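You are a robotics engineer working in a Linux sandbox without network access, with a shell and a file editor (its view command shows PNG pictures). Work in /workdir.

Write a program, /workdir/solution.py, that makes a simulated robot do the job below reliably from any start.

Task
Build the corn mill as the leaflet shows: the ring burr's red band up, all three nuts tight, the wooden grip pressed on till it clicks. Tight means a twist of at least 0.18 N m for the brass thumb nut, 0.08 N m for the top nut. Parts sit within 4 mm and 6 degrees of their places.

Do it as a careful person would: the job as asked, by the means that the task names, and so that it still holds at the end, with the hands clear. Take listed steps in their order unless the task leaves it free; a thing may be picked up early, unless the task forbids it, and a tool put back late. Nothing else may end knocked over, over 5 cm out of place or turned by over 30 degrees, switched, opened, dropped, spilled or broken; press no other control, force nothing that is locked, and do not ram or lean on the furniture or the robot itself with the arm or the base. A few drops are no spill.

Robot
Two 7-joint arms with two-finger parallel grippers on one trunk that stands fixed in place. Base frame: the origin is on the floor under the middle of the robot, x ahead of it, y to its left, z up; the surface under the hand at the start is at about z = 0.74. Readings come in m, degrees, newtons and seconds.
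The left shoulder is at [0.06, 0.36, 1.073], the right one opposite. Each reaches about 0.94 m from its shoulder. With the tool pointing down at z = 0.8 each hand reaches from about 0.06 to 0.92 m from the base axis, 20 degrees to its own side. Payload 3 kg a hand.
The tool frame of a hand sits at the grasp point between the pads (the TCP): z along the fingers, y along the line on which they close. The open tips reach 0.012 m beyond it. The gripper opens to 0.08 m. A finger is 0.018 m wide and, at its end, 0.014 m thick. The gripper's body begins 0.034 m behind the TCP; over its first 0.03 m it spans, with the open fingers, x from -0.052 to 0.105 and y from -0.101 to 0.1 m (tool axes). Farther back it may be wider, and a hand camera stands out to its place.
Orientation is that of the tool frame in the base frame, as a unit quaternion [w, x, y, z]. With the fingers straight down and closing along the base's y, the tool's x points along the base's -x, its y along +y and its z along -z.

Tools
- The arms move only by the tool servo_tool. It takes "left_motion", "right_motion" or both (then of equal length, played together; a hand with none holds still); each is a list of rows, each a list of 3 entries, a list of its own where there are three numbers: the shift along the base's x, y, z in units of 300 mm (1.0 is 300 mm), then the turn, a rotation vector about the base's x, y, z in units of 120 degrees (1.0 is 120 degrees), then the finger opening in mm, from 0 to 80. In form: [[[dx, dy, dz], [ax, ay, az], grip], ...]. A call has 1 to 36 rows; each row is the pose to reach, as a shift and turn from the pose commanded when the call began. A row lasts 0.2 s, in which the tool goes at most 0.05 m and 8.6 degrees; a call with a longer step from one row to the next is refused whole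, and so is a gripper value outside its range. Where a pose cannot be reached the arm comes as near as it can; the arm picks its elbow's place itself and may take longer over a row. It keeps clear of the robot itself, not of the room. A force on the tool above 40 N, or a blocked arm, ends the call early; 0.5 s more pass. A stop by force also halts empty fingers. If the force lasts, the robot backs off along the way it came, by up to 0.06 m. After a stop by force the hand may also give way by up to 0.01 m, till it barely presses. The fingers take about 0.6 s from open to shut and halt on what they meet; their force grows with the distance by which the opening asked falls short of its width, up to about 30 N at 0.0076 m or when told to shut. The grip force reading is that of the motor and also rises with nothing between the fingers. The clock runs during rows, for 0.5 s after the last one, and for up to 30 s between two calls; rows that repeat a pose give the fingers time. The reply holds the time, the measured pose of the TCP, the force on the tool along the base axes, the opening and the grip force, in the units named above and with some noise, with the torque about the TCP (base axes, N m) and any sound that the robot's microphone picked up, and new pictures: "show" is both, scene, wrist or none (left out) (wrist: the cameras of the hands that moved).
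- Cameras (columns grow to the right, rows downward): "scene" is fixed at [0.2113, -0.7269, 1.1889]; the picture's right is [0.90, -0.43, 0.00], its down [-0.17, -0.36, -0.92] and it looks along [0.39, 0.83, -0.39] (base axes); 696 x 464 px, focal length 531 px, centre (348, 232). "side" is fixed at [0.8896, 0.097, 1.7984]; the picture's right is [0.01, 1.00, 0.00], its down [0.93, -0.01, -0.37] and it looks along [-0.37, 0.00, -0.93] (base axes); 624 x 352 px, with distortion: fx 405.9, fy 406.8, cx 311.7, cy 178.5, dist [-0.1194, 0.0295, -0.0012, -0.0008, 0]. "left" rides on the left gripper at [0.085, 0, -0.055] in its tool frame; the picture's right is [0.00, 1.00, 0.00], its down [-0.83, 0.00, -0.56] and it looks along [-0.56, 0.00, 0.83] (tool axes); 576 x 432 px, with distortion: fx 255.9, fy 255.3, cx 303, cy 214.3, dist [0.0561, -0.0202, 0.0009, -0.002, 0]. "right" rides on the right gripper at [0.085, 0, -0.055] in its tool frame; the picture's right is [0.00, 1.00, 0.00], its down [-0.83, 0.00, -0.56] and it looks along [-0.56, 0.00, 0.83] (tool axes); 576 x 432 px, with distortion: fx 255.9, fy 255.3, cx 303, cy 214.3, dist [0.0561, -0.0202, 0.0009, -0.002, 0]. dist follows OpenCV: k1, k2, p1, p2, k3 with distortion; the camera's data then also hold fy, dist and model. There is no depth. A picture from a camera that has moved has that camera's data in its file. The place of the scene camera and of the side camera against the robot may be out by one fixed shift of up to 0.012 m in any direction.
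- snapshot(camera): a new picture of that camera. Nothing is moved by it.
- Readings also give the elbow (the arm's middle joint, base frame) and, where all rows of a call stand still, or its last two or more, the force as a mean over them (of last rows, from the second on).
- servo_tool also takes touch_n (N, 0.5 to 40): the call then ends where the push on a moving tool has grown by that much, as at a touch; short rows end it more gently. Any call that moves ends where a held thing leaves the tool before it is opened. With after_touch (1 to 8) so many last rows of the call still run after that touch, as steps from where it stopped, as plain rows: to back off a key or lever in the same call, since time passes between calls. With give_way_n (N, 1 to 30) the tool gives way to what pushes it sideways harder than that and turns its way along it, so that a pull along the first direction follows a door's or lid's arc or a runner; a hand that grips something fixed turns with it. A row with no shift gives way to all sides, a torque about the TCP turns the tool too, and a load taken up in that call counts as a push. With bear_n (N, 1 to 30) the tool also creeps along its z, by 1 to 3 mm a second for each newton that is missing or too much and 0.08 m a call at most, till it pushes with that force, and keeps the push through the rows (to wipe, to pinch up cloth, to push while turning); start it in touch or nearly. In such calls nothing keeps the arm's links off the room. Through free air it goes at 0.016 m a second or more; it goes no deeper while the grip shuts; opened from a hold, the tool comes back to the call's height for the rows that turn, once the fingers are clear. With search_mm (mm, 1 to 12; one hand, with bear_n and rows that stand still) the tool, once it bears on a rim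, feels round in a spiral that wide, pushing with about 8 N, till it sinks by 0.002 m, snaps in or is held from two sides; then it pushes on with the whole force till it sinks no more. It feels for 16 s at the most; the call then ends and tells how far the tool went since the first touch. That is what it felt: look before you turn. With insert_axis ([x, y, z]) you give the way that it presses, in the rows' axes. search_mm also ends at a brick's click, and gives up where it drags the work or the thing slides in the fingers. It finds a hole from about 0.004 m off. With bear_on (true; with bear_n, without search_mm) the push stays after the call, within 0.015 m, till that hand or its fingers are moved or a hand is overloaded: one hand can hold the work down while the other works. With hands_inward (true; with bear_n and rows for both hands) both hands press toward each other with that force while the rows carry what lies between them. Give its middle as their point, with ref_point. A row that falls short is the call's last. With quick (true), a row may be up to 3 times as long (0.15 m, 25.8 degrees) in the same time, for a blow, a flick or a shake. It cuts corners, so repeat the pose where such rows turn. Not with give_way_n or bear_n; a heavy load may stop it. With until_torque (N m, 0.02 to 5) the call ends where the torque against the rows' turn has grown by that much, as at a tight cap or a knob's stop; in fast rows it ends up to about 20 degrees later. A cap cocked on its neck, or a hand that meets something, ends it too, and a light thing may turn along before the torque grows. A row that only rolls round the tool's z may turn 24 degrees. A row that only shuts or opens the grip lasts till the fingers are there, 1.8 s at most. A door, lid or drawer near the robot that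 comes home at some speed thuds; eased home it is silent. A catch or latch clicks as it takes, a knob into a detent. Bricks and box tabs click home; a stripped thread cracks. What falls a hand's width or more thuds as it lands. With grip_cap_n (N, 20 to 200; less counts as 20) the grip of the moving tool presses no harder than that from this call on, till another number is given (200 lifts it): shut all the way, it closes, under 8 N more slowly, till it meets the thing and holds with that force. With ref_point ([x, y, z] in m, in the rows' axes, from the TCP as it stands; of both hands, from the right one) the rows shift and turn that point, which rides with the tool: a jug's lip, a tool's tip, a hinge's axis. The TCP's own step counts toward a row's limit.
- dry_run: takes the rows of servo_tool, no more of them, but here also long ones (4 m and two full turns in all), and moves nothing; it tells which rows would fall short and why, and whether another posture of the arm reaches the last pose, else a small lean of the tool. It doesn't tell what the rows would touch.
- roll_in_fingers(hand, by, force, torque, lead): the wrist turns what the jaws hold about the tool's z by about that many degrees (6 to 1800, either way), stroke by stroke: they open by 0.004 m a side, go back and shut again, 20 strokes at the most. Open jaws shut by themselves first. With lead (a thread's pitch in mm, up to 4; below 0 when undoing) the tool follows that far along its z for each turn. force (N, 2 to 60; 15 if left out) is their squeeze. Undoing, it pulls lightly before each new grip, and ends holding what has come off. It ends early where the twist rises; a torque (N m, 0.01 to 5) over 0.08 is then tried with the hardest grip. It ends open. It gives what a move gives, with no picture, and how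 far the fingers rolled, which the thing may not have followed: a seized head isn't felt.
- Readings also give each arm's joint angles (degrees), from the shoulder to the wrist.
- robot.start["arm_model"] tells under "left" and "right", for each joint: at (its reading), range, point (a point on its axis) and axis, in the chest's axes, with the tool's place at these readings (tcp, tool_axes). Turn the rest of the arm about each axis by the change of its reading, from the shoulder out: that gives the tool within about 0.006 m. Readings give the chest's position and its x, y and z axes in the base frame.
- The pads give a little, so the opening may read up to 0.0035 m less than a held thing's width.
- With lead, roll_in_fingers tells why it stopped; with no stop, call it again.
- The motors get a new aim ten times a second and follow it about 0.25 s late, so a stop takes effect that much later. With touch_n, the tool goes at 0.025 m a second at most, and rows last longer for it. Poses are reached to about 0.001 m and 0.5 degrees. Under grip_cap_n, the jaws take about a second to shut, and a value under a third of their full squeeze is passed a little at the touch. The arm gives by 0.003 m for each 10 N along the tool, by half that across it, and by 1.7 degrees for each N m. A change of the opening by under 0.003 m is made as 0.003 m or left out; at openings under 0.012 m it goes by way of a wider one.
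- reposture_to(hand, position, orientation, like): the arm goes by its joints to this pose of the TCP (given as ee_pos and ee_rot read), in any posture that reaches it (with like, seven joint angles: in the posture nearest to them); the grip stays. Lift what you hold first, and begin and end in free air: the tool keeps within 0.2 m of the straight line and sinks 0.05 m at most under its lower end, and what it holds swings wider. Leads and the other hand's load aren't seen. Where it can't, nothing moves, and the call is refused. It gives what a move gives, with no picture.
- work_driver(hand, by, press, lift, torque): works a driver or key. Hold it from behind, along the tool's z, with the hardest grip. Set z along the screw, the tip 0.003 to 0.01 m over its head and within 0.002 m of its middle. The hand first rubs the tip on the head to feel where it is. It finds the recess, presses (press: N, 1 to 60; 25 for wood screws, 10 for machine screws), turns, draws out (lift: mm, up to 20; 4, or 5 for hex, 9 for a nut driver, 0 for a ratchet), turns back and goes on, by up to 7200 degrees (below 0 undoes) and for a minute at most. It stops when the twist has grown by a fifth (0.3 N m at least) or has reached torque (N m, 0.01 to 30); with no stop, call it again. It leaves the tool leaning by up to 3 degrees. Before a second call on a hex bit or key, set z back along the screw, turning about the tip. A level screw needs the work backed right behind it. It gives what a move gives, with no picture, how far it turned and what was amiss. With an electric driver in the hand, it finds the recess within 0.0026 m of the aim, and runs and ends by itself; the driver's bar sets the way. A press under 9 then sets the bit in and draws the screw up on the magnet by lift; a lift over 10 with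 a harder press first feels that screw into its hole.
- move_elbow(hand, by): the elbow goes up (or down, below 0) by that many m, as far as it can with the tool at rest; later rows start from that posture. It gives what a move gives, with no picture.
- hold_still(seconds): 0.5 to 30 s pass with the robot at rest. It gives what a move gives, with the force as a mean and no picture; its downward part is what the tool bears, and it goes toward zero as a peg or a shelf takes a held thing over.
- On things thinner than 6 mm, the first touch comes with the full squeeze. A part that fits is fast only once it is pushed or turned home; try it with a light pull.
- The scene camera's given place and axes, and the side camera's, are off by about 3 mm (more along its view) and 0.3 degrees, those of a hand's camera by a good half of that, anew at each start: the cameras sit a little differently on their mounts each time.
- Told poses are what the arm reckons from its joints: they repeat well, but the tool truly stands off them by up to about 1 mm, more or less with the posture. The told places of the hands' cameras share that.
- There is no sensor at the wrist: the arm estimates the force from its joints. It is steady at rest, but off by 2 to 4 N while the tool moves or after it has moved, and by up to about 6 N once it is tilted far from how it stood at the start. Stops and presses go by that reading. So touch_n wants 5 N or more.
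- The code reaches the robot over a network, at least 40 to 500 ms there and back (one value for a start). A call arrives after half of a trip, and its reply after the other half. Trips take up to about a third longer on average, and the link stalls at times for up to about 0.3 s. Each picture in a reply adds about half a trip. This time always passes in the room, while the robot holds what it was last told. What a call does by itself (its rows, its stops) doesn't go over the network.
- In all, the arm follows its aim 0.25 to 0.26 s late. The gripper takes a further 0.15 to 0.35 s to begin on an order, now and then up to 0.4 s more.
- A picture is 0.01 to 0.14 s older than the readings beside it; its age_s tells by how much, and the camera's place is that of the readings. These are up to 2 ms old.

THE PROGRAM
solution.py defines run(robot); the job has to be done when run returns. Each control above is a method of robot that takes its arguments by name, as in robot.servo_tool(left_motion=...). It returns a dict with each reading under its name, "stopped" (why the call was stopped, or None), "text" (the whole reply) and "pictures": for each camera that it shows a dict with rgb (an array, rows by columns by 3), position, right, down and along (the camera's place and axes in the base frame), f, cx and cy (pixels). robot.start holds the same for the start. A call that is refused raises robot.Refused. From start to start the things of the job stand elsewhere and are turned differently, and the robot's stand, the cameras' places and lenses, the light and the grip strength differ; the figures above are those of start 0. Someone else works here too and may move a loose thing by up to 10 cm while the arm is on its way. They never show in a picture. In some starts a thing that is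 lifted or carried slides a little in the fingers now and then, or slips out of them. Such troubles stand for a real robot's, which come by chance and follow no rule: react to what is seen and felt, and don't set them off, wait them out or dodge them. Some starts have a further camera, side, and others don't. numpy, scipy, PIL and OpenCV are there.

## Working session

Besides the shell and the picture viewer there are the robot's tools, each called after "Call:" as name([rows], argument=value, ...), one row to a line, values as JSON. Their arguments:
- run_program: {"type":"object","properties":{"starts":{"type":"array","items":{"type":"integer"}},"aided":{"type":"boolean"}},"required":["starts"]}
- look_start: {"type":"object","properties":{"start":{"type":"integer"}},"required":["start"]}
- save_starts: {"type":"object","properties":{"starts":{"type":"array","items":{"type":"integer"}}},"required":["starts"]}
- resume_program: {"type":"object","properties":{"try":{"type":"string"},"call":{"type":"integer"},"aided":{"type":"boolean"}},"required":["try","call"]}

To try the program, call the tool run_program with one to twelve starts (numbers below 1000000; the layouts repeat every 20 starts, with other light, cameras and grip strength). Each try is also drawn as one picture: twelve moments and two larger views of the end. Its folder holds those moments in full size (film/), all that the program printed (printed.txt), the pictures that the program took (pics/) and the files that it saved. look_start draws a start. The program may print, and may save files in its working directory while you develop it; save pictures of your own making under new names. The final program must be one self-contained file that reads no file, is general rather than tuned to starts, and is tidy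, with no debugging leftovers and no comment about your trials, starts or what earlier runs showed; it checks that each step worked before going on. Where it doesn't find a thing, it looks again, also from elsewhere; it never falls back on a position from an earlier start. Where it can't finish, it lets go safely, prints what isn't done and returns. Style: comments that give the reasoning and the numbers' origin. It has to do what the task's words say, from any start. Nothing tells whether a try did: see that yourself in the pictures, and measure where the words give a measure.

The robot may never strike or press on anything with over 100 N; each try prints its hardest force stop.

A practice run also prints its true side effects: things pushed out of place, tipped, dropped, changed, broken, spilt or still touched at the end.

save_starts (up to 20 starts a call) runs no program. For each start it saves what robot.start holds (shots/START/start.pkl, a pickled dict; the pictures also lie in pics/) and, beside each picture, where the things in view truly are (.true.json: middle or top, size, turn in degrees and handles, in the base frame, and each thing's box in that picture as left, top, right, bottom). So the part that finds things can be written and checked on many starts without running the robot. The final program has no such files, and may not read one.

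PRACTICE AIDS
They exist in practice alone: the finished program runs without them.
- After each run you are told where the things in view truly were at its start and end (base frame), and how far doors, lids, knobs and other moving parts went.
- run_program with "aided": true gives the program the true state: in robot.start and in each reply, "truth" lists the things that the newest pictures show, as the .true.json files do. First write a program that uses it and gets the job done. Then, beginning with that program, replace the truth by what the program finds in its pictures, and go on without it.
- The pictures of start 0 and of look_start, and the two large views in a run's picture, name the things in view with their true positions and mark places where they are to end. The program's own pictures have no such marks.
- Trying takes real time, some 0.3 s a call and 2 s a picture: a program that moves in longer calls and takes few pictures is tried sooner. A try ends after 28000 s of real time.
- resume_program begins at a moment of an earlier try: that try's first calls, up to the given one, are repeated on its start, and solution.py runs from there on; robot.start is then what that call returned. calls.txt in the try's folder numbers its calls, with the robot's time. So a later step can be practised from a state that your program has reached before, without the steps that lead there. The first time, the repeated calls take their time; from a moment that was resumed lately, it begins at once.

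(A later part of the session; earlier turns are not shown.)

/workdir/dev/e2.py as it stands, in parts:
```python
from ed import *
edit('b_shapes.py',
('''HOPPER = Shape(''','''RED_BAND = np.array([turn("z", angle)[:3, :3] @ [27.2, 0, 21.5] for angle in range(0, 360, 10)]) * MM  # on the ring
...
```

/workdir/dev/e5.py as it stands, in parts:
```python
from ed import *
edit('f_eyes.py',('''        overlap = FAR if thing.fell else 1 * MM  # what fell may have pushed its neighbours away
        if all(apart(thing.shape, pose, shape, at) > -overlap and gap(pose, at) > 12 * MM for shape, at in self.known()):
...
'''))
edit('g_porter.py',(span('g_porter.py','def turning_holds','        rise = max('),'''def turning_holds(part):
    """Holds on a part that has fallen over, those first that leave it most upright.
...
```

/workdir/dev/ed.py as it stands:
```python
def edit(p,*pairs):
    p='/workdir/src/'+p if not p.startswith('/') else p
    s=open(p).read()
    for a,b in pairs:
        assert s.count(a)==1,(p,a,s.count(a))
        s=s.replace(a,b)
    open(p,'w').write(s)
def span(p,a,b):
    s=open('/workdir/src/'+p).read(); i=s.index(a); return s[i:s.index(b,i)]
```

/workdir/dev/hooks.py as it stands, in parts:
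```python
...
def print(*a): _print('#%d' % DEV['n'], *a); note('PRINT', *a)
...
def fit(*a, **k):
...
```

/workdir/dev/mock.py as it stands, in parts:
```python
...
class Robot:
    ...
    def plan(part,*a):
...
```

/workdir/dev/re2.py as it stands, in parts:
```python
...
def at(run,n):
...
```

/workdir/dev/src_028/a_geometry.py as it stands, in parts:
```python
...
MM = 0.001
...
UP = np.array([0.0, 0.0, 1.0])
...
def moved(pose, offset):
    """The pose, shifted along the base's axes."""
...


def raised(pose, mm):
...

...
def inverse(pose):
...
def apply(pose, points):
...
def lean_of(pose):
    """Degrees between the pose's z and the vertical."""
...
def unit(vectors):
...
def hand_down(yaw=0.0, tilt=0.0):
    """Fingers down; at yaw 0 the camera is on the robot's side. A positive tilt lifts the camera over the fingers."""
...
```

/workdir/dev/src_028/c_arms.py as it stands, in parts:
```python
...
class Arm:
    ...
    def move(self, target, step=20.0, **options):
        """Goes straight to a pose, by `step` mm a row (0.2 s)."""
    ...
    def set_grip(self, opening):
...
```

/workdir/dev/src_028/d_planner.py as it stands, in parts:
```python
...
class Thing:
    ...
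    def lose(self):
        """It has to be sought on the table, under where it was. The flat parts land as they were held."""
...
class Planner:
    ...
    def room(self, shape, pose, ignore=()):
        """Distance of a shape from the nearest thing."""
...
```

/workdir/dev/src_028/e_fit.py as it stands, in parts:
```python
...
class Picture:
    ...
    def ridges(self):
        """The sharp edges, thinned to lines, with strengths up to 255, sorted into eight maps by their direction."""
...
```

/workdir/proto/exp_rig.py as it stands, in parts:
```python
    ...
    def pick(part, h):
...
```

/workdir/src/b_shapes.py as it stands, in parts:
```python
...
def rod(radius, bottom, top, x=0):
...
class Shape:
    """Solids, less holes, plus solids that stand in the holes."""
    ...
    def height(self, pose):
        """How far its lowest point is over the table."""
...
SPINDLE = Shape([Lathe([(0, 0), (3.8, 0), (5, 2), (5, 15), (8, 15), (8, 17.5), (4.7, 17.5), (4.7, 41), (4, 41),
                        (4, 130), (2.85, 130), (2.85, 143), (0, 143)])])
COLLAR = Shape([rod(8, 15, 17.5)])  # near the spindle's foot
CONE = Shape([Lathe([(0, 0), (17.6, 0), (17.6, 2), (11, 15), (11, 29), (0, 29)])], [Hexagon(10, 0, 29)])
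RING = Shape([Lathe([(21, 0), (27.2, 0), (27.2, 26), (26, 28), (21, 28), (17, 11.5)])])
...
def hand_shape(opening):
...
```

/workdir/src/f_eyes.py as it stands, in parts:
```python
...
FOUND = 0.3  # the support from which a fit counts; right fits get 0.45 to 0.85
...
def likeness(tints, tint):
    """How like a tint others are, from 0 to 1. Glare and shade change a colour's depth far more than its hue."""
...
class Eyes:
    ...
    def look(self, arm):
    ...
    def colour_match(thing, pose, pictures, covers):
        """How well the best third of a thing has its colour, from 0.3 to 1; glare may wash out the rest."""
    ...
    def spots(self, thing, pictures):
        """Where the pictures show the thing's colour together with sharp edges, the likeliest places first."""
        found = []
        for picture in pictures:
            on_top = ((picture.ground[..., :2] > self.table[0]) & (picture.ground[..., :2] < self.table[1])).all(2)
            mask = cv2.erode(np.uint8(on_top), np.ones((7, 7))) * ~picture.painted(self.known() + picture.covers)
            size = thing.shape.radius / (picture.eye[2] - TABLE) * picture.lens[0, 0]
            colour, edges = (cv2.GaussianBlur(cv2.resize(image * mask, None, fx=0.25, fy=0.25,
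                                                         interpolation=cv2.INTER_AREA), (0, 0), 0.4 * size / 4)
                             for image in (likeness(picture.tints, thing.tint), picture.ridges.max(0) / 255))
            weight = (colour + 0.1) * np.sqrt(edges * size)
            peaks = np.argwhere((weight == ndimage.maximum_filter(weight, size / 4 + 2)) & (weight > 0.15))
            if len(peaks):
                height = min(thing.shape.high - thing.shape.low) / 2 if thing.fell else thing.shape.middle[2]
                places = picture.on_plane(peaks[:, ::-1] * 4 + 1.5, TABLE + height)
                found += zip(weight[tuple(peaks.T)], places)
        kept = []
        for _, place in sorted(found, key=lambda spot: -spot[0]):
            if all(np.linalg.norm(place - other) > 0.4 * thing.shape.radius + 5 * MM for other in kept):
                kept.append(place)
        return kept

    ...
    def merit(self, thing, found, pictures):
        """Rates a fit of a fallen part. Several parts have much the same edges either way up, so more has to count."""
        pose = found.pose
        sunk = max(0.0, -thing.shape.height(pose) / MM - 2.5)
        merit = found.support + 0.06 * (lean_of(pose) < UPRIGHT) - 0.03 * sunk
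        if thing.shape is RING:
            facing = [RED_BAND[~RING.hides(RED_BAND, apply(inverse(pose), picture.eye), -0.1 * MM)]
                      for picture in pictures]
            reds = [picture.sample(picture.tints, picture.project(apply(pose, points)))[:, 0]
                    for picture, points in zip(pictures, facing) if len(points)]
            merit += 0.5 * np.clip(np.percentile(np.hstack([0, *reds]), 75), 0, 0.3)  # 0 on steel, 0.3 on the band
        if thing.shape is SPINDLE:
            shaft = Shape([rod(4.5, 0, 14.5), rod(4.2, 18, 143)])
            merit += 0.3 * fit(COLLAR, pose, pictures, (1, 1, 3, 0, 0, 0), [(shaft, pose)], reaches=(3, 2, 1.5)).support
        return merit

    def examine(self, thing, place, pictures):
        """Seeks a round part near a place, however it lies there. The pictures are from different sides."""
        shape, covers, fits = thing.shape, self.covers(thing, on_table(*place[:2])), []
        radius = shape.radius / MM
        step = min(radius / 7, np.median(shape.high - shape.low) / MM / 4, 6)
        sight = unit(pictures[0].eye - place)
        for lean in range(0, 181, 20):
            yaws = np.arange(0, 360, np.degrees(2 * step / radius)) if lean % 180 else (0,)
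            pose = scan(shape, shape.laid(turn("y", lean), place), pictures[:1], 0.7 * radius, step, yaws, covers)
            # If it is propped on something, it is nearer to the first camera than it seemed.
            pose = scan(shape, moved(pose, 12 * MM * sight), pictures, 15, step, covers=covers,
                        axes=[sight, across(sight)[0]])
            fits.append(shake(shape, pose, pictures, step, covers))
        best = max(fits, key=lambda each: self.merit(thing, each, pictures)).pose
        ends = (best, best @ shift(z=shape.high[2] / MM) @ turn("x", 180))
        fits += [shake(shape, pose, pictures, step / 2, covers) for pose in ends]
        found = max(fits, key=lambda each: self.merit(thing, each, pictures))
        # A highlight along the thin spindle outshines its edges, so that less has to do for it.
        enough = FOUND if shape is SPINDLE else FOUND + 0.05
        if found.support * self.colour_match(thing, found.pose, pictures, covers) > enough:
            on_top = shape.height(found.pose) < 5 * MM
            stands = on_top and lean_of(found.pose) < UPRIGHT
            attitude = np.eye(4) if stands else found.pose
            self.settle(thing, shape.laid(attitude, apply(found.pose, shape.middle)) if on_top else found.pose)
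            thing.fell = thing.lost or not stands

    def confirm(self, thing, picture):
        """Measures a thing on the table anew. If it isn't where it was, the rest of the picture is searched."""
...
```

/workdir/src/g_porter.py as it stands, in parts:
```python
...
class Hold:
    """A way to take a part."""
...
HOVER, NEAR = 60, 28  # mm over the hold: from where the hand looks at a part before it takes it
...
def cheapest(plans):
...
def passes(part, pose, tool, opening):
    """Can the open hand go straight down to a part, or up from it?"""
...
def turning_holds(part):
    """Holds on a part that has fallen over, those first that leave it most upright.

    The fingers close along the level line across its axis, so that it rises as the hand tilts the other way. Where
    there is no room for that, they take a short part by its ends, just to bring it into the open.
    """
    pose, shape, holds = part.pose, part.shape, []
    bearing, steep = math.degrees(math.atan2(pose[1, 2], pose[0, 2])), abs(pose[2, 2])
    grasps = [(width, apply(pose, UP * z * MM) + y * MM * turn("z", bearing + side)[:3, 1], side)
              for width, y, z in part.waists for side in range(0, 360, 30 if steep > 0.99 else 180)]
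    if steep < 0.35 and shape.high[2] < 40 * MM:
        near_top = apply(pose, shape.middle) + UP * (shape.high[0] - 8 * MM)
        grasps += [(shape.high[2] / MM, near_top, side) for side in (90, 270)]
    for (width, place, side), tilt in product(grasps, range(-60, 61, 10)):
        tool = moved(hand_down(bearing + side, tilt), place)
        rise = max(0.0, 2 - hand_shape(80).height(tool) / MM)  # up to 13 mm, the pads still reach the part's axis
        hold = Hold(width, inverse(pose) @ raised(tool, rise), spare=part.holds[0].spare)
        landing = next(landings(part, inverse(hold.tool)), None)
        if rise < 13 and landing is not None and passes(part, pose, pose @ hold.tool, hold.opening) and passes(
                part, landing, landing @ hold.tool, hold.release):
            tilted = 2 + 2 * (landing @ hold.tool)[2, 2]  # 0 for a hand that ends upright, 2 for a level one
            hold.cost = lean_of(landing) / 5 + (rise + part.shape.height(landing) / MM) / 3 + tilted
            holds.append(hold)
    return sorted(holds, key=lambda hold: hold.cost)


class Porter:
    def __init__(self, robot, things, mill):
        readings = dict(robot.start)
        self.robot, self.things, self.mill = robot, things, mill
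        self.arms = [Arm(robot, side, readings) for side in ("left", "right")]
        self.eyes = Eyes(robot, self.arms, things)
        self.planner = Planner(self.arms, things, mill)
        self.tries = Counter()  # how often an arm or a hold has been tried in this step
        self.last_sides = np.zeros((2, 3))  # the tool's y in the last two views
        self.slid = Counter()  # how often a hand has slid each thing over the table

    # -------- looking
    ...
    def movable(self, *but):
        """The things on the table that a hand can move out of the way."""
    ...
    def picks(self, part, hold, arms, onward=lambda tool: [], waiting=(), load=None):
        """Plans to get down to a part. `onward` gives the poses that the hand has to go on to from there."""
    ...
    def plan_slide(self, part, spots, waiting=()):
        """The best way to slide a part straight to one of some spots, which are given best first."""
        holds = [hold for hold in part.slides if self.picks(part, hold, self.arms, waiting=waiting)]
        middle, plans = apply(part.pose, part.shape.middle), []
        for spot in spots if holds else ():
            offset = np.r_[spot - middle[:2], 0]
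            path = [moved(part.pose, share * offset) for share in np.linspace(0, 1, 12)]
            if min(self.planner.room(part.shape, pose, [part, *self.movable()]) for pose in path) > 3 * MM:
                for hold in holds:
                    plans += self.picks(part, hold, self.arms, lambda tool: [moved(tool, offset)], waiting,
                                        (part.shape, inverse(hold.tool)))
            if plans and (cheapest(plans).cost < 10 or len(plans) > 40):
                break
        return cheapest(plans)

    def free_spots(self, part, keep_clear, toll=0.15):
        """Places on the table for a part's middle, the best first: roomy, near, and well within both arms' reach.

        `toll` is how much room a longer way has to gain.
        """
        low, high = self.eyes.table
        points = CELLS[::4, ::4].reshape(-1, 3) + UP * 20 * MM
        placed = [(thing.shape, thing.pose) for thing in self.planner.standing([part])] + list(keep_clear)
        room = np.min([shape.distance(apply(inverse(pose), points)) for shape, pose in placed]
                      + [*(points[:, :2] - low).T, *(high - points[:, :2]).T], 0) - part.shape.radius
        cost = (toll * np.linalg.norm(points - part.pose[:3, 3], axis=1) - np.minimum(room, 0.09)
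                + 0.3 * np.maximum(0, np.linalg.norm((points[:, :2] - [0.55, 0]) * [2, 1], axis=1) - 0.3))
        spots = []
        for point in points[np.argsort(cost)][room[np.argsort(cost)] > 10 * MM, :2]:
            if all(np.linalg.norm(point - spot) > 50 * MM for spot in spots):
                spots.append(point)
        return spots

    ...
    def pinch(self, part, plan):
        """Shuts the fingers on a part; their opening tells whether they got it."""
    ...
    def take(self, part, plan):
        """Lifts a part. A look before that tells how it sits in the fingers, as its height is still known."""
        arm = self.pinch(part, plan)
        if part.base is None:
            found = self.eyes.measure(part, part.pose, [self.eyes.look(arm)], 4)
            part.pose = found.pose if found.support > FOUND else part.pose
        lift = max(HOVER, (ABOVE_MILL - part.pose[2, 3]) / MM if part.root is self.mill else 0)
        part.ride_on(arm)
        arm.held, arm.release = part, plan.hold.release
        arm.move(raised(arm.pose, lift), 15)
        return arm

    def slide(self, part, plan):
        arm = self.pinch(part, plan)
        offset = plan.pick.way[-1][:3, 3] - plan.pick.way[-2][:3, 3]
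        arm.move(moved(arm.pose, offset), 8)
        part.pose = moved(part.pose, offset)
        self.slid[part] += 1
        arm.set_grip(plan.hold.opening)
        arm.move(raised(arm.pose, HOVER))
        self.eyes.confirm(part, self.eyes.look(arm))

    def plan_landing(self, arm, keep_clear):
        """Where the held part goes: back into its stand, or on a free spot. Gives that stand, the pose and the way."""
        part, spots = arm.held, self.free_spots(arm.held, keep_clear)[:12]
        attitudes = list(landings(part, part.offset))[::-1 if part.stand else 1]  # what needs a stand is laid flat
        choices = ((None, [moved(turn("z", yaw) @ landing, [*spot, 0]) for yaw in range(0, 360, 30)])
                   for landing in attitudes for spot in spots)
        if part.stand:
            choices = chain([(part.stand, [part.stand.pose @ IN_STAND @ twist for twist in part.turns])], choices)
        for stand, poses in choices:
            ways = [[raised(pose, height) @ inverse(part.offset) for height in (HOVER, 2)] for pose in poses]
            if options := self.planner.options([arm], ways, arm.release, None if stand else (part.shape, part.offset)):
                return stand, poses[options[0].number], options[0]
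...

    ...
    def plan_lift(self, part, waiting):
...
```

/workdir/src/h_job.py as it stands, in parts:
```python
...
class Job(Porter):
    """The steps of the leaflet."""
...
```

```bash
cd /workdir/dev && python - <<'EOF'
from ed import *
edit('f_eyes.py', ("""            colour, edges = (cv2.GaussianBlur(cv2.resize(image * mask, None, fx=0.25, fy=0.25,
                                                         interpolation=cv2.INTER_AREA), (0, 0), 0.4 * size / 4)
                             for image in (likeness(picture.tints, thing.tint), picture.ridges.max(0) / 255))
""", """            sharp = np.clip(picture.ridges.max(0) / 128 - 0.6, 0, 1)  # without the grain
            colour, edges = (cv2.GaussianBlur(cv2.resize(image * mask, None, fx=0.25, fy=0.25,
                                                         interpolation=cv2.INTER_AREA), (0, 0), 0.4 * size / 4)
                             for image in (likeness(picture.tints, thing.tint), sharp))
"""), ("""                found += zip(weight[tuple(peaks.T)], places)
""", """                strayed = np.linalg.norm(places - thing.pose[:3, 3], axis=1) if thing.fell else 0  # few roll far
                found += zip(weight[tuple(peaks.T)] / (1 + strayed / 0.5), places)
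"""),
("""        if thing.shape is SPINDLE:
            shaft = Shape([rod(4.5, 0, 14.5), rod(4.2, 18, 143)])
            merit += 0.3 * fit(COLLAR, pose, pictures, (1, 1, 3, 0, 0, 0), [(shaft, pose)], reaches=(3, 2, 1.5)).support
""", """        if thing.shape is SPINDLE:
            collar = fit(COLLAR, pose, pictures, (1, 1, 3, 0, 0, 0), [(SHAFT, pose)], reaches=(3, 2, 1.5))
            merit += 0.3 * (collar.support - 0.25)  # 0.1 without a collar, 0.4 with one
"""),
("""        # A highlight along the thin spindle outshines its edges, so that less has to do for it.
        enough = FOUND if shape is SPINDLE else FOUND + 0.05
        if found.support * self.colour_match(thing, found.pose, pictures, covers) > enough:
""", """        if self.merit(thing, found, pictures) * self.colour_match(thing, found.pose, pictures, covers) > FOUND + 0.05:
"""), ("pictures[:1], 0.7 * radius, step", "pictures[:1], 0.8 * radius, step"))
edit('b_shapes.py', ("COLLAR = Shape([rod(8, 15, 17.5)])  # near the spindle's foot\n", "COLLAR, SHAFT = Shape([rod(8, 15, 17.5)]), Shape([rod(4.5, 0, 14.5), rod(4.2, 18, 143)])  # of the spindle\n"))
edit('g_porter.py', ("""        hold = Hold(width, inverse(pose) @ raised(tool, rise), spare=part.holds[0].spare)
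""", """        hold = Hold(width, inverse(pose) @ raised(tool, rise))
"""), ("""        arm.held, arm.release = part, plan.hold.release
""", """        arm.held, arm.release = part, max(plan.hold.release, part.holds[0].release)
"""),
("""    return sorted(holds, key=lambda hold: hold.cost)

""", """    return sorted(holds, key=lambda hold: hold.cost)


def rakes(part, ahead):
    \"\"\"Places for the shut fingers close behind a part that has fallen over, to push it ahead over the table.\"\"\"
    pose, bearing = part.pose, math.degrees(math.atan2(ahead[1], ahead[0]))
    for yaw, tilt in product(range(0, 360, 90), (0, 25, 50, -20)):
        tool = moved(hand_down(bearing + yaw, tilt), apply(pose, part.shape.middle))
        tool = raised(tool, 2.5 - hand_shape(0).height(tool) / MM)
        starts = (moved(tool, -back * MM * ahead) for back in range(12, 100, 3))
        if (start := next((each for each in starts if passes(part, pose, each, 0)), None)) is not None:
            yield Hold(0, inverse(pose) @ moved(start, -3 * MM * ahead), cost=abs(tilt) / 25)

"""),
(span('g_porter.py', "        holds = [hold for hold in part.slides if", "            if plans and (cheapest(plans).cost < 10"),
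"""        holds = [hold for hold in part.slides if self.picks(part, hold, self.arms, waiting=waiting)]
        middle, ignore, plans = apply(part.pose, part.shape.middle), [part, *self.movable()], []
        enough = min(3 * MM, self.planner.room(part.shape, part.pose, ignore) - 2 * MM)  # it may lean on something
        for spot in spots if holds or part.fell else ():
            offset = np.r_[spot - middle[:2], 0]
            path = [moved(part.pose, share * offset) for share in np.linspace(0, 1, 12)]
            if min(self.planner.room(part.shape, pose, ignore) for pose in path) > enough:
                for hold in rakes(part, unit(offset)) if part.fell else holds:
                    plans += self.picks(part, hold, self.arms, lambda tool: [moved(tool, offset)], waiting,
                                        None if part.fell else (part.shape, inverse(hold.tool)))
"""),
(span('g_porter.py', "    def slide(self, part, plan):", "    def plan_landing("),
"""    def slide(self, part, plan):
        arm = self.pinch(part, plan)
        start = arm.pose
        arm.move(moved(start, plan.pick.way[-1][:3, 3] - plan.pick.way[-2][:3, 3]), 8, touch_n=15)
        part.pose = moved(part.pose, arm.pose[:3, 3] - start[:3, 3])
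        self.slid[part] += 1
        arm.set_grip(plan.hold.opening)
        arm.move(raised(arm.pose, HOVER))
        if part.fell:
            part.lose()
        else:
            self.eyes.confirm(part, self.eyes.look(arm))

"""))
EOF
cat > rk.py <<'EOF'
from re2 import *
def fresh(J):
    N=Job.__new__(Job); J.last_sides=np.zeros((2,3))
for run,far,close in (('030_start351',79,(87,92,100)),('030_start352',87,(93,98,103))):
    J,arm,P0,e=at(run,far); pics=[at(run,n)[2] for n in close]
    sp=J.eyes.spots(J.spindle,[P0]); J.eyes.examine(J.spindle,sp[0],pics+[P0]); part=J.spindle
    t=[t for t in e['truth'] if t['name']=='spindle'][0]
    B=inverse(J.mill.pose)
    print(run,part.lost,'err',(apply(part.pose,SPINDLE.middle)-t['centre'])/MM,'lean',lean_of(part.pose),'foot',apply(B,part.pose[:3,3])/MM,'tip',apply(B@part.pose,UP*.143)/MM,'block',apply(B,J.block.pose[:3,3])/MM)
    t0=time.process_time(); lift=J.plan_lift(part,()); print(' lift',lift and (lift.cost,lift.hold.tool[:3,3]/MM),'%.0fs'%(time.process_time()-t0))
    for toll in (0.9,0.3):
        t0=time.process_time(); plan=J.plan_slide(part,J.free_spots(part,(),toll))
        print(' rake',plan and (plan.cost,[apply(B,w[:3,3])/MM for w in plan.pick.way[-2:]],lean_of(plan.pick.way[-1]),[b.name for b in plan.pick.blockers]),'%.0fs'%(time.process_time()-t0))
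EOF
python rk.py; cat surveys.py | head -30
```

```text
030_start351 False err [-0.37 -1.58  0.52] lean 91.56622539916295 foot [-147.88  -57.59    8.4 ] tip [-133.9    84.68    4.49] block [-180.98 -109.16   -0.08]
 lift None 2s
 rake (np.float64(1.7816583941232615), [array([-120.3 ,   17.67,   16.78]), array([-163.05,    9.11,   16.78])], 160.00000000000003, []) 1s
 rake (np.float64(3.559072423891008), [array([-123.35,    9.5 ,   16.78]), array([-170.64,   20.41,   16.78])], 160.0, []) 1s
030_start352 False err [0.23 0.71 0.71] lean 92.65919573295659 foot [-167.99   97.39    9.66] tip [-114.32  -34.99    3.03] block [-193.87   56.99   -0.36]
 lift None 1s
 rake None 2s
 rake None 3s
from refine import *
import time
KIT=[('mill leaflet',(0.07,-0.10),360),('mill body',(0.34,-0.28),360),('meal drawer',(0.27,-0.42),360),('peg block',(0.24,-0.35),90),('copper hopper',(0.52,-0.45),0),('bridge',(-0.22,-0.21),180),('crank',(0.86,-0.13),360),
 ('brass thumb nut',(0.28,-0.97),0),('brass thumb nut',(0.28,-0.97),0),('wooden grip',(0.26,-0.39),0),('ring burr',(0.03,-0.04),0),('cone burr',(0.01,-0.02),0),('spacer',(0.04,-0.09),0),('top nut',(0.04,-0.05),0)]
LAY=pickle.load(open('/workdir/dev/layouts.pkl','rb'))
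class A: pass
def survey(s):
    E=Eyes.__new__(Eyes); E.mounts={}
    if s<200:
        L=load('/workdir/runs/009_start%d/log.pkl'%s)[:5]; P=[getpic(s,e) for e in L]
    else:
        L=load(glob.glob('/workdir/runs/*_start%d/log.pkl'%s)[0]); P=[]
        L=[e for e in L if e['tag'] in('start','survey')][:6]
        for h in('left','right'):
            a=A(); es=[e for e in L if e['hand']==h]; a.opening=es[0]['w']
            for e in es: rgb(e)
            E.mounts[a]=inverse(es[0]['pose'])@told(es[0]['pic'])
            E.calibrate(a,[e['pic'] for e in es]); P+=[E.develop(a,e['pic'],e['pose']) for e in es[1:]]
    truth=[(n,true_pose(dict(name=n,centre=c,yaw=y,foot_top_z=[.74]))) for n,c,z,y in LAY[s%20]]
    if s%20 in(3,13): truth.append(('mill leaflet',true_pose(dict(name='mill leaflet',centre=[0.85,-0.059] if s%20==3 else [0.906,-0.11],yaw=-88 if s%20==3 else -97,foot_top_z=[.74]))))
    return E,P,truth
if __name__=='__main__':
  for s in map(int,sys.argv[1:]):
    t0=time.time(); E,P,truth=survey(s); 
    things=[Thing(n,SHAPES[n],t,y) for n,t,y in KIT]; E.things=things; bare,viewed=map_table(P); E.table=find_table(bare,viewed); out=[]; tt=[time.time()-t0]
    M=[]; m0=E.measure
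    def measure(t,*a): f=m0(t,*a); M.append((f,t)); return f
    E.measure=measure
    rough=find_leaflet(bare,E.table); things[0].pose=E.measure(things[0],rough,P,9,(-1.5,0,1.5)).pose; tt.append(time.time()-t0)
    E.search(things[1:],P); tt.append(time.time()-t0)
```

```bash
cd /workdir/dev && python - <<'EOF'
from ed import *
edit('g_porter.py', (span('g_porter.py', "        cost = (toll * np.linalg.norm(points", "            if all(np.linalg.norm(point - spot)"),
"""        way = np.linalg.norm(points - apply(part.pose, part.shape.middle), axis=1)
        cost = (toll * way - np.minimum(room, 0.09)
                + 0.3 * np.maximum(0, np.linalg.norm((points[:, :2] - [0.55, 0]) * [2, 1], axis=1) - 0.3))
        # A part that has fallen into a corner may have to come out by way of a narrow place.
        usable = (room + part.shape.radius > 30 * MM) & (way > 40 * MM) if part.fell else room > 10 * MM
        spots = []
        for point in points[usable][np.argsort(cost[usable]), :2]:
"""))
EOF
python rk.py; python surveys.py 200 201 202 203 204 205 206 207 208 209 210 212 213 214 216 2>&1 | cut -c1-220
```

```text
030_start351 False err [-0.37 -1.58  0.52] lean 91.56622539916295 foot [-147.88  -57.59    8.4 ] tip [-133.9    84.68    4.49] block [-180.98 -109.16   -0.08]
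 lift None 1s
 rake (np.float64(3.559072423891008), [array([-123.35,    9.5 ,   16.78]), array([-170.64,   20.41,   16.78])], 160.0, []) 1s
 rake (np.float64(3.559072423891008), [array([-123.35,    9.5 ,   16.78]), array([-170.64,   20.41,   16.78])], 160.0, []) 1s
030_start352 False err [0.23 0.71 0.71] lean 92.65919573295659 foot [-167.99   97.39    9.66] tip [-114.32  -34.99    3.03] block [-193.87   56.99   -0.36]
 lift None 1s
 rake (np.float64(18.404940014308355), [array([-144.2 ,  -16.7 ,   14.14]), array([-140.14,   47.12,   14.14])], 179.99999914622634, ['spacer']) 10s
 rake (np.float64(18.538363463256864), [array([-150.47,   -9.75,   14.14]), array([-126.81,   94.27,   14.14])], 179.99999914622634, ['spacer']) 9s
200 [ 0.35  1.04 -0.49  0.74] [ 2.  1. 10.] r7 lea 51(4) bod 71(0) dra 66(1) blo 76/20(1) hop 66(1) bri 65/32(1) cra 73(1) bra 84(1) bra 78(1) gri 70/24(1) **rin 0/27(-) **con 0/20(-) **spa 0/27(-) **top 0/33(569)
201 [ 0.2   0.9  -0.55  0.69] [2. 1. 8.] r4 lea 45(2) bod 59(1) dra 58(1) blo 70(1) hop 53/15(2) bri 60(2) cra 67(3) bra 64(2) bra 84(1) gri 62/21(1) rin 70(1) con 62/23(1) spa 60(1) **top 0/25(-)
202 [ 0.2   0.9  -0.65  0.59] [2. 1. 7.] r8 lea 24(1) bod 65(1) dra 68/13(1) blo 71/20(2) hop 72/13(0) bri 65(2) cra 65(3) bra 82(2) bra 81(1) **gri 0/22(-) rin 75/18(0) con 80(1) spa 75(1) **top 0/23(-)
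203 [ 0.3   0.99 -0.7   0.54] [2. 1. 7.] r3 lea 56(4) bod 69(0) dra 65(0) blo 77(1) hop 75/16(1) bri 57(1) cra 75(1) bra 86(1) bra 79(1) **gri 0/24(-) rin 72/17(1) con 68/26(1) **spa 0/23(-) **top 0/29(-)
204 [ 0.2   0.9  -0.5   0.74] [2. 1. 7.] r6 lea 36(3) bod 65(0) dra 58(2) blo 69/26(1) hop 64/11(2) bri 76(2) cra 62(2) bra 72(1) bra 67(1) gri 67/14(2) rin 67/18(2) con 75(1) **spa 0/22(-) **top 0/25(-)
205 [ 0.2   0.9  -0.49  0.74] [2. 1. 6.] r6 lea 41(2) bod 67(1) dra 70(1) blo 76/28(0) hop 60/15(1) bri 71(1) cra 74(1) bra 68(1) bra 70(0) gri 70/30(0) rin 72/17(1) con 82(0) **spa 0/27(-) **top 0/32(551)
206 [ 0.2   0.9  -0.7   0.54] [ 2.  1. 10.] r7 lea 31(4) bod 61(1) dra 56(1) blo 68(1) **hop 0/13(-) bri 46/26(1) cra 57(2) bra 70(1) bra 69(1) **gri 0/21(-) rin 67(1) con 55/34(1) spa 68/13(1) top 76(1)
207 [ 0.3   0.99 -0.55  0.69] [2. 1. 7.] r5 lea 50(4) bod 65(0) dra 63(0) blo 78(1) hop 64/14(1) bri 74(0) cra 64(2) bra 86(0) bra 84(0) gri 74/20(0) **rin 0/18(-) con 72/17(1) spa 79/27(0) **top 0/30(525)
208 [ 0.2   0.9  -0.65  0.59] [2. 1. 8.] r3 lea 28(6) bod 62(1) dra 59(1) **blo 0/26(-) **hop 0/16(-) bri 62(1) cra 70(3) bra 61(1) bra 87(1) **gri 0/22(-) rin 69/15(0) con 74/16(1) **spa 0/22(-) **top 0/24(-)
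209 [ 0.2   0.9  -0.6   0.64] [2. 1. 9.] r3 lea 41(3) bod 61(1) dra 59(3) blo 74/21(0) hop 50/13(0) bri 61(1) cra 70(1) bra 78(2) bra 74(1) **gri 0/30(-) **rin 0/17(-) **con 0/27(-) **spa 0/26(-) **top 0/24(-)
210 [ 0.2   0.89 -0.6   0.64] [2. 1. 8.] r5 lea 29(7) bod 61(2) dra 67(3) blo 57/26(3) hop 61/16(2) bri 84(0) cra 57(1) bra 70(1) bra 52/21(1) **gri 0/28(-) rin 70(3) con 68(3) spa 83/27(0) **top 0/22(-)
212 [ 0.3   0.99 -0.65  0.59] [1. 1. 6.] r5 lea 44(3) bod 69(0) dra 60(1) blo 76/29(1) hop 65/20(2) bri 78(1) cra 68(0) bra 78(1) bra 80(0) **gri 0/28(-) rin 69/16(1) con 59(1) **spa 0/30(268) top 81/21(1)
213 [ 0.35  1.04 -0.65  0.59] [2. 1. 8.] r5 lea 66(5) bod 64(2) dra 58(1) blo 76(2) hop 65/15(1) bri 73(2) cra 70(2) bra 85(0) bra 83(1) gri 69/27(1) **rin 0/23(-) **con 0/33(357) **spa 0/27(-) **top 0/31(437)
214 [ 0.2   0.9  -0.6   0.64] [2. 1. 8.] r6 lea 44(0) bod 65(1) dra 66(1) blo 65/21(0) hop 54/14(1) bri 64(2) cra 62(3) bra 68(0) bra 60(2) **gri 0/26(-) **rin 0/16(-) **con 0/29(-) **spa 0/19(-) **top 0/24(-)
216 [ 0.2   0.9  -0.6   0.64] [2. 1. 9.] r2 lea 40(4) bod 60(2) dra 68(1) blo 68(1) hop 61/12(1) bri 52/17(1) cra 67(3) bra 70(2) bra 49/21(2) gri 70/25(2) **rin 0/17(-) **con 0/19(-) **spa 0/23(-) **top 0/20(-)
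```

```bash
cd /workdir; ls; ls dev; wc -l src/*.py; diff dev/src_028/f_eyes.py src/f_eyes.py
```

```text
__pycache__
all_true.txt
dev
notes.txt
pics
proto
runs
shots
solution.py
src
start0
v
band.py
base.py
bodyfits.pkl
build.sh
cam.py
collect.py
cover.py
drops.py
e1.py
e2.py
e3.py
e4.py
e5.py
e6.py
ed.py
exam.py
exp.py
exp_cling.py
exp_drop.py
exp_right.py
exp_slip.py
hooks.py
kin.py
last.txt
layouts.pkl
lib.py
logs.py
mock.py
mont.py
mounts.pkl
n.py
nut.py
pad.py
re2.py
refine.py
replay.py
resume.txt
rk.py
short.py
slips.txt
sp0.py
sp1.py
sp2.py
sp3.py
sp_poses.pkl
src_023
src_024
src_028
surveys.py
t1.py
t10.py
t11.py
t12.py
t13.py
t14.py
t15.py
t16.py
t17.py
t18.py
t19.py
t2.py
t20.py
t3.py
t4.py
t5.py
t6.py
t7.py
t8.py
t9.py
t_a.py
t_e.py
t_exam.py
t_exam2.py
t_load.py
top.py
x.py
   109 src/a_geometry.py
   269 src/b_shapes.py
   266 src/c_arms.py
   271 src/d_planner.py
   254 src/e_fit.py
   319 src/f_eyes.py
   413 src/g_porter.py
   434 src/h_job.py
  2335 total
107c107
<         """How well the best third of a thing has its colour; glare may wash out the rest."""
---
>         """How well the best third of a thing has its colour, from 0.3 to 1; glare may wash out the rest."""
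113c113,114
<         return np.percentile(likeness(np.vstack(tints), thing.tint), 70) if tints else 0.0
---
>         share = np.percentile(likeness(np.vstack(tints), thing.tint), 70) if tints else 0.0
>         return math.sqrt(0.1 + 0.9 * share)
131c132
<         found.support *= math.sqrt(0.1 + 0.9 * self.colour_match(thing, found.pose, pictures, covers))
---
>         found.support *= self.colour_match(thing, found.pose, pictures, covers)
140a142
>             sharp = np.clip(picture.ridges.max(0) / 128 - 0.6, 0, 1)  # without the grain
143c145
<                              for image in (likeness(picture.tints, thing.tint), picture.ridges.max(0) / 255))
---
>                              for image in (likeness(picture.tints, thing.tint), sharp))
149c151,152
<                 found += zip(weight[tuple(peaks.T)], places)
---
>                 strayed = np.linalg.norm(places - thing.pose[:3, 3], axis=1) if thing.fell else 0  # few roll far
>                 found += zip(weight[tuple(peaks.T)] / (1 + strayed / 0.5), places)
190c193,194
<             facing = [RED_BAND[~RING.hides(RED_BAND, apply(inverse(pose), picture.eye), -0.1 * MM)] for picture in pictures]
---
>             facing = [RED_BAND[~RING.hides(RED_BAND, apply(inverse(pose), picture.eye), -0.1 * MM)]
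>                       for picture in pictures]
193a198,200
>         if thing.shape is SPINDLE:
>             collar = fit(COLLAR, pose, pictures, (1, 1, 3, 0, 0, 0), [(SHAFT, pose)], reaches=(3, 2, 1.5))
>             merit += 0.3 * (collar.support - 0.25)  # 0.1 without a collar, 0.4 with one
204c211
<             pose = scan(shape, shape.laid(turn("y", lean), place), pictures[:1], 0.7 * radius, step, yaws, covers)
---
>             pose = scan(shape, shape.laid(turn("y", lean), place), pictures[:1], 0.8 * radius, step, yaws, covers)
208a216,218
>         best = max(fits, key=lambda each: self.merit(thing, each, pictures)).pose
>         ends = (best, best @ shift(z=shape.high[2] / MM) @ turn("x", 180))
>         fits += [shake(shape, pose, pictures, step / 2, covers) for pose in ends]
210c220
<         if found.support * math.sqrt(0.1 + 0.9 * self.colour_match(thing, found.pose, pictures, covers)) > SEATED - 0.05:
---
>         if self.merit(thing, found, pictures) * self.colour_match(thing, found.pose, pictures, covers) > FOUND + 0.05:
```

```bash
cd /workdir; cat dev/surveys.py; cat dev/build.sh; cat dev/re2.py
```

```text
from refine import *
import time
KIT=[('mill leaflet',(0.07,-0.10),360),('mill body',(0.34,-0.28),360),('meal drawer',(0.27,-0.42),360),('peg block',(0.24,-0.35),90),('copper hopper',(0.52,-0.45),0),('bridge',(-0.22,-0.21),180),('crank',(0.86,-0.13),360),
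 ('brass thumb nut',(0.28,-0.97),0),('brass thumb nut',(0.28,-0.97),0),('wooden grip',(0.26,-0.39),0),('ring burr',(0.03,-0.04),0),('cone burr',(0.01,-0.02),0),('spacer',(0.04,-0.09),0),('top nut',(0.04,-0.05),0)]
LAY=pickle.load(open('/workdir/dev/layouts.pkl','rb'))
class A: pass
def survey(s):
    E=Eyes.__new__(Eyes); E.mounts={}
    if s<200:
        L=load('/workdir/runs/009_start%d/log.pkl'%s)[:5]; P=[getpic(s,e) for e in L]
    else:
        L=load(glob.glob('/workdir/runs/*_start%d/log.pkl'%s)[0]); P=[]
        L=[e for e in L if e['tag'] in('start','survey')][:6]
        for h in('left','right'):
            a=A(); es=[e for e in L if e['hand']==h]; a.opening=es[0]['w']
            for e in es: rgb(e)
            E.mounts[a]=inverse(es[0]['pose'])@told(es[0]['pic'])
            E.calibrate(a,[e['pic'] for e in es]); P+=[E.develop(a,e['pic'],e['pose']) for e in es[1:]]
    truth=[(n,true_pose(dict(name=n,centre=c,yaw=y,foot_top_z=[.74]))) for n,c,z,y in LAY[s%20]]
    if s%20 in(3,13): truth.append(('mill leaflet',true_pose(dict(name='mill leaflet',centre=[0.85,-0.059] if s%20==3 else [0.906,-0.11],yaw=-88 if s%20==3 else -97,foot_top_z=[.74]))))
    return E,P,truth
if __name__=='__main__':
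  for s in map(int,sys.argv[1:]):
    t0=time.time(); E,P,truth=survey(s); 
    things=[Thing(n,SHAPES[n],t,y) for n,t,y in KIT]; E.things=things; bare,viewed=map_table(P); E.table=find_table(bare,viewed); out=[]; tt=[time.time()-t0]
    M=[]; m0=E.measure
    def measure(t,*a): f=m0(t,*a); M.append((f,t)); return f
    E.measure=measure
    rough=find_leaflet(bare,E.table); things[0].pose=E.measure(things[0],rough,P,9,(-1.5,0,1.5)).pose; tt.append(time.time()-t0)
    E.search(things[1:],P); tt.append(time.time()-t0)
    for t in things:
            def err(T): return min([(gap(T,x)/MM,wrap(yaw_of(T)-yaw_of(x),t.symmetry) if t.symmetry else 0) for n,x in truth if n==t.name] or [(0,0)])
            m=[f for f,x in M if x is t]; good=[f.support for f in m if err(f.pose)[0]<8 and abs(err(f.pose)[1])<5]; bad=[f.support for f in m if not(err(f.pose)[0]<8 and abs(err(f.pose)[1])<5)]
            ok=t.pose is not None and err(t.pose)[0]<8 and abs(err(t.pose)[1])<5
            if t is things[0]: out.append('r%.0f'%err(rough)[0])
            out.append('%s%s %.0f%s(%s)'%('' if ok else '**',t.name.split()[-1][:3] if 'burr' not in t.name and 'nut' not in t.name else t.name[:3],100*max(good or [0]),'/%.0f'%(100*max(bad)) if bad else '','-' if t.pose is None else '%.0f'%err(t.pose)[0]))
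    print(s,E.table.T.ravel(),np.diff([0]+tt).round(),' '.join(out),flush=True)
#!/bin/sh
cd /workdir
cat src/*.py > solution.py
[ "$1" = dev ] && cat dev/hooks.py >> solution.py
python -m py_compile solution.py && wc -l solution.py
import os
os.environ['OMP_NUM_THREADS']=os.environ['OPENBLAS_NUM_THREADS']='1'
from lib import *
import io,time
TRUE_NAME = {'drawer': 'meal drawer', 'hopper': 'copper hopper', 'thumb nut': 'brass thumb nut', 'grip': 'wooden grip', 'leaflet': 'mill leaflet'}
def thaw(data):
    class Loader(pickle.Unpickler):
        def persistent_load(self,key): return None if key in('robot','none') else SOL.__dict__[key[6:]]
    return Loader(io.BytesIO(data)).load()
_L={}
def log(run):
    if run not in _L: _L[run]={e['n']:e for e in load('/workdir/runs/%s/log.pkl'%run) if e['n']}
    return _L[run]
def at(run,n):
    L=log(run); e=L[max(k for k in L if k<=n)]; J=thaw(e['job']); arm=next(a for a in J.arms if a.side==e['hand']); rgb(e)
    return J,arm,J.eyes.develop(arm,e['pic'],arm.pose),e
def truth(e,thing,pose=None):
    pose=thing.pose if pose is None else pose
    ts=[t for t in e['truth'] or [] if t['name']==TRUE_NAME.get(thing.name,thing.name)]
    return min(ts,key=lambda t:np.linalg.norm(np.array(t['centre'])-pose[:3,3])) if ts else None
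def err(e,thing,pose=None):
    pose=thing.pose if pose is None else pose; t=truth(e,thing,pose)
    if t is None: return np.full(3,np.nan)
    mid=np.array([0,0,thing.shape.middle[2]]); return (apply(pose,mid)-apply(true_pose(t),mid))/MM
def show(J,P,things,full=True,z=1):
    return overlay(P,[(t.shape,t.pose,J.eyes.covers(t,t.pose)) for t in things],z=z if full else 430,box=(288,216,288) if full else None)[72*z:-72*z] if full else overlay(P,[(t.shape,t.pose,J.eyes.covers(t,t.pose)) for t in things],z=430)
```

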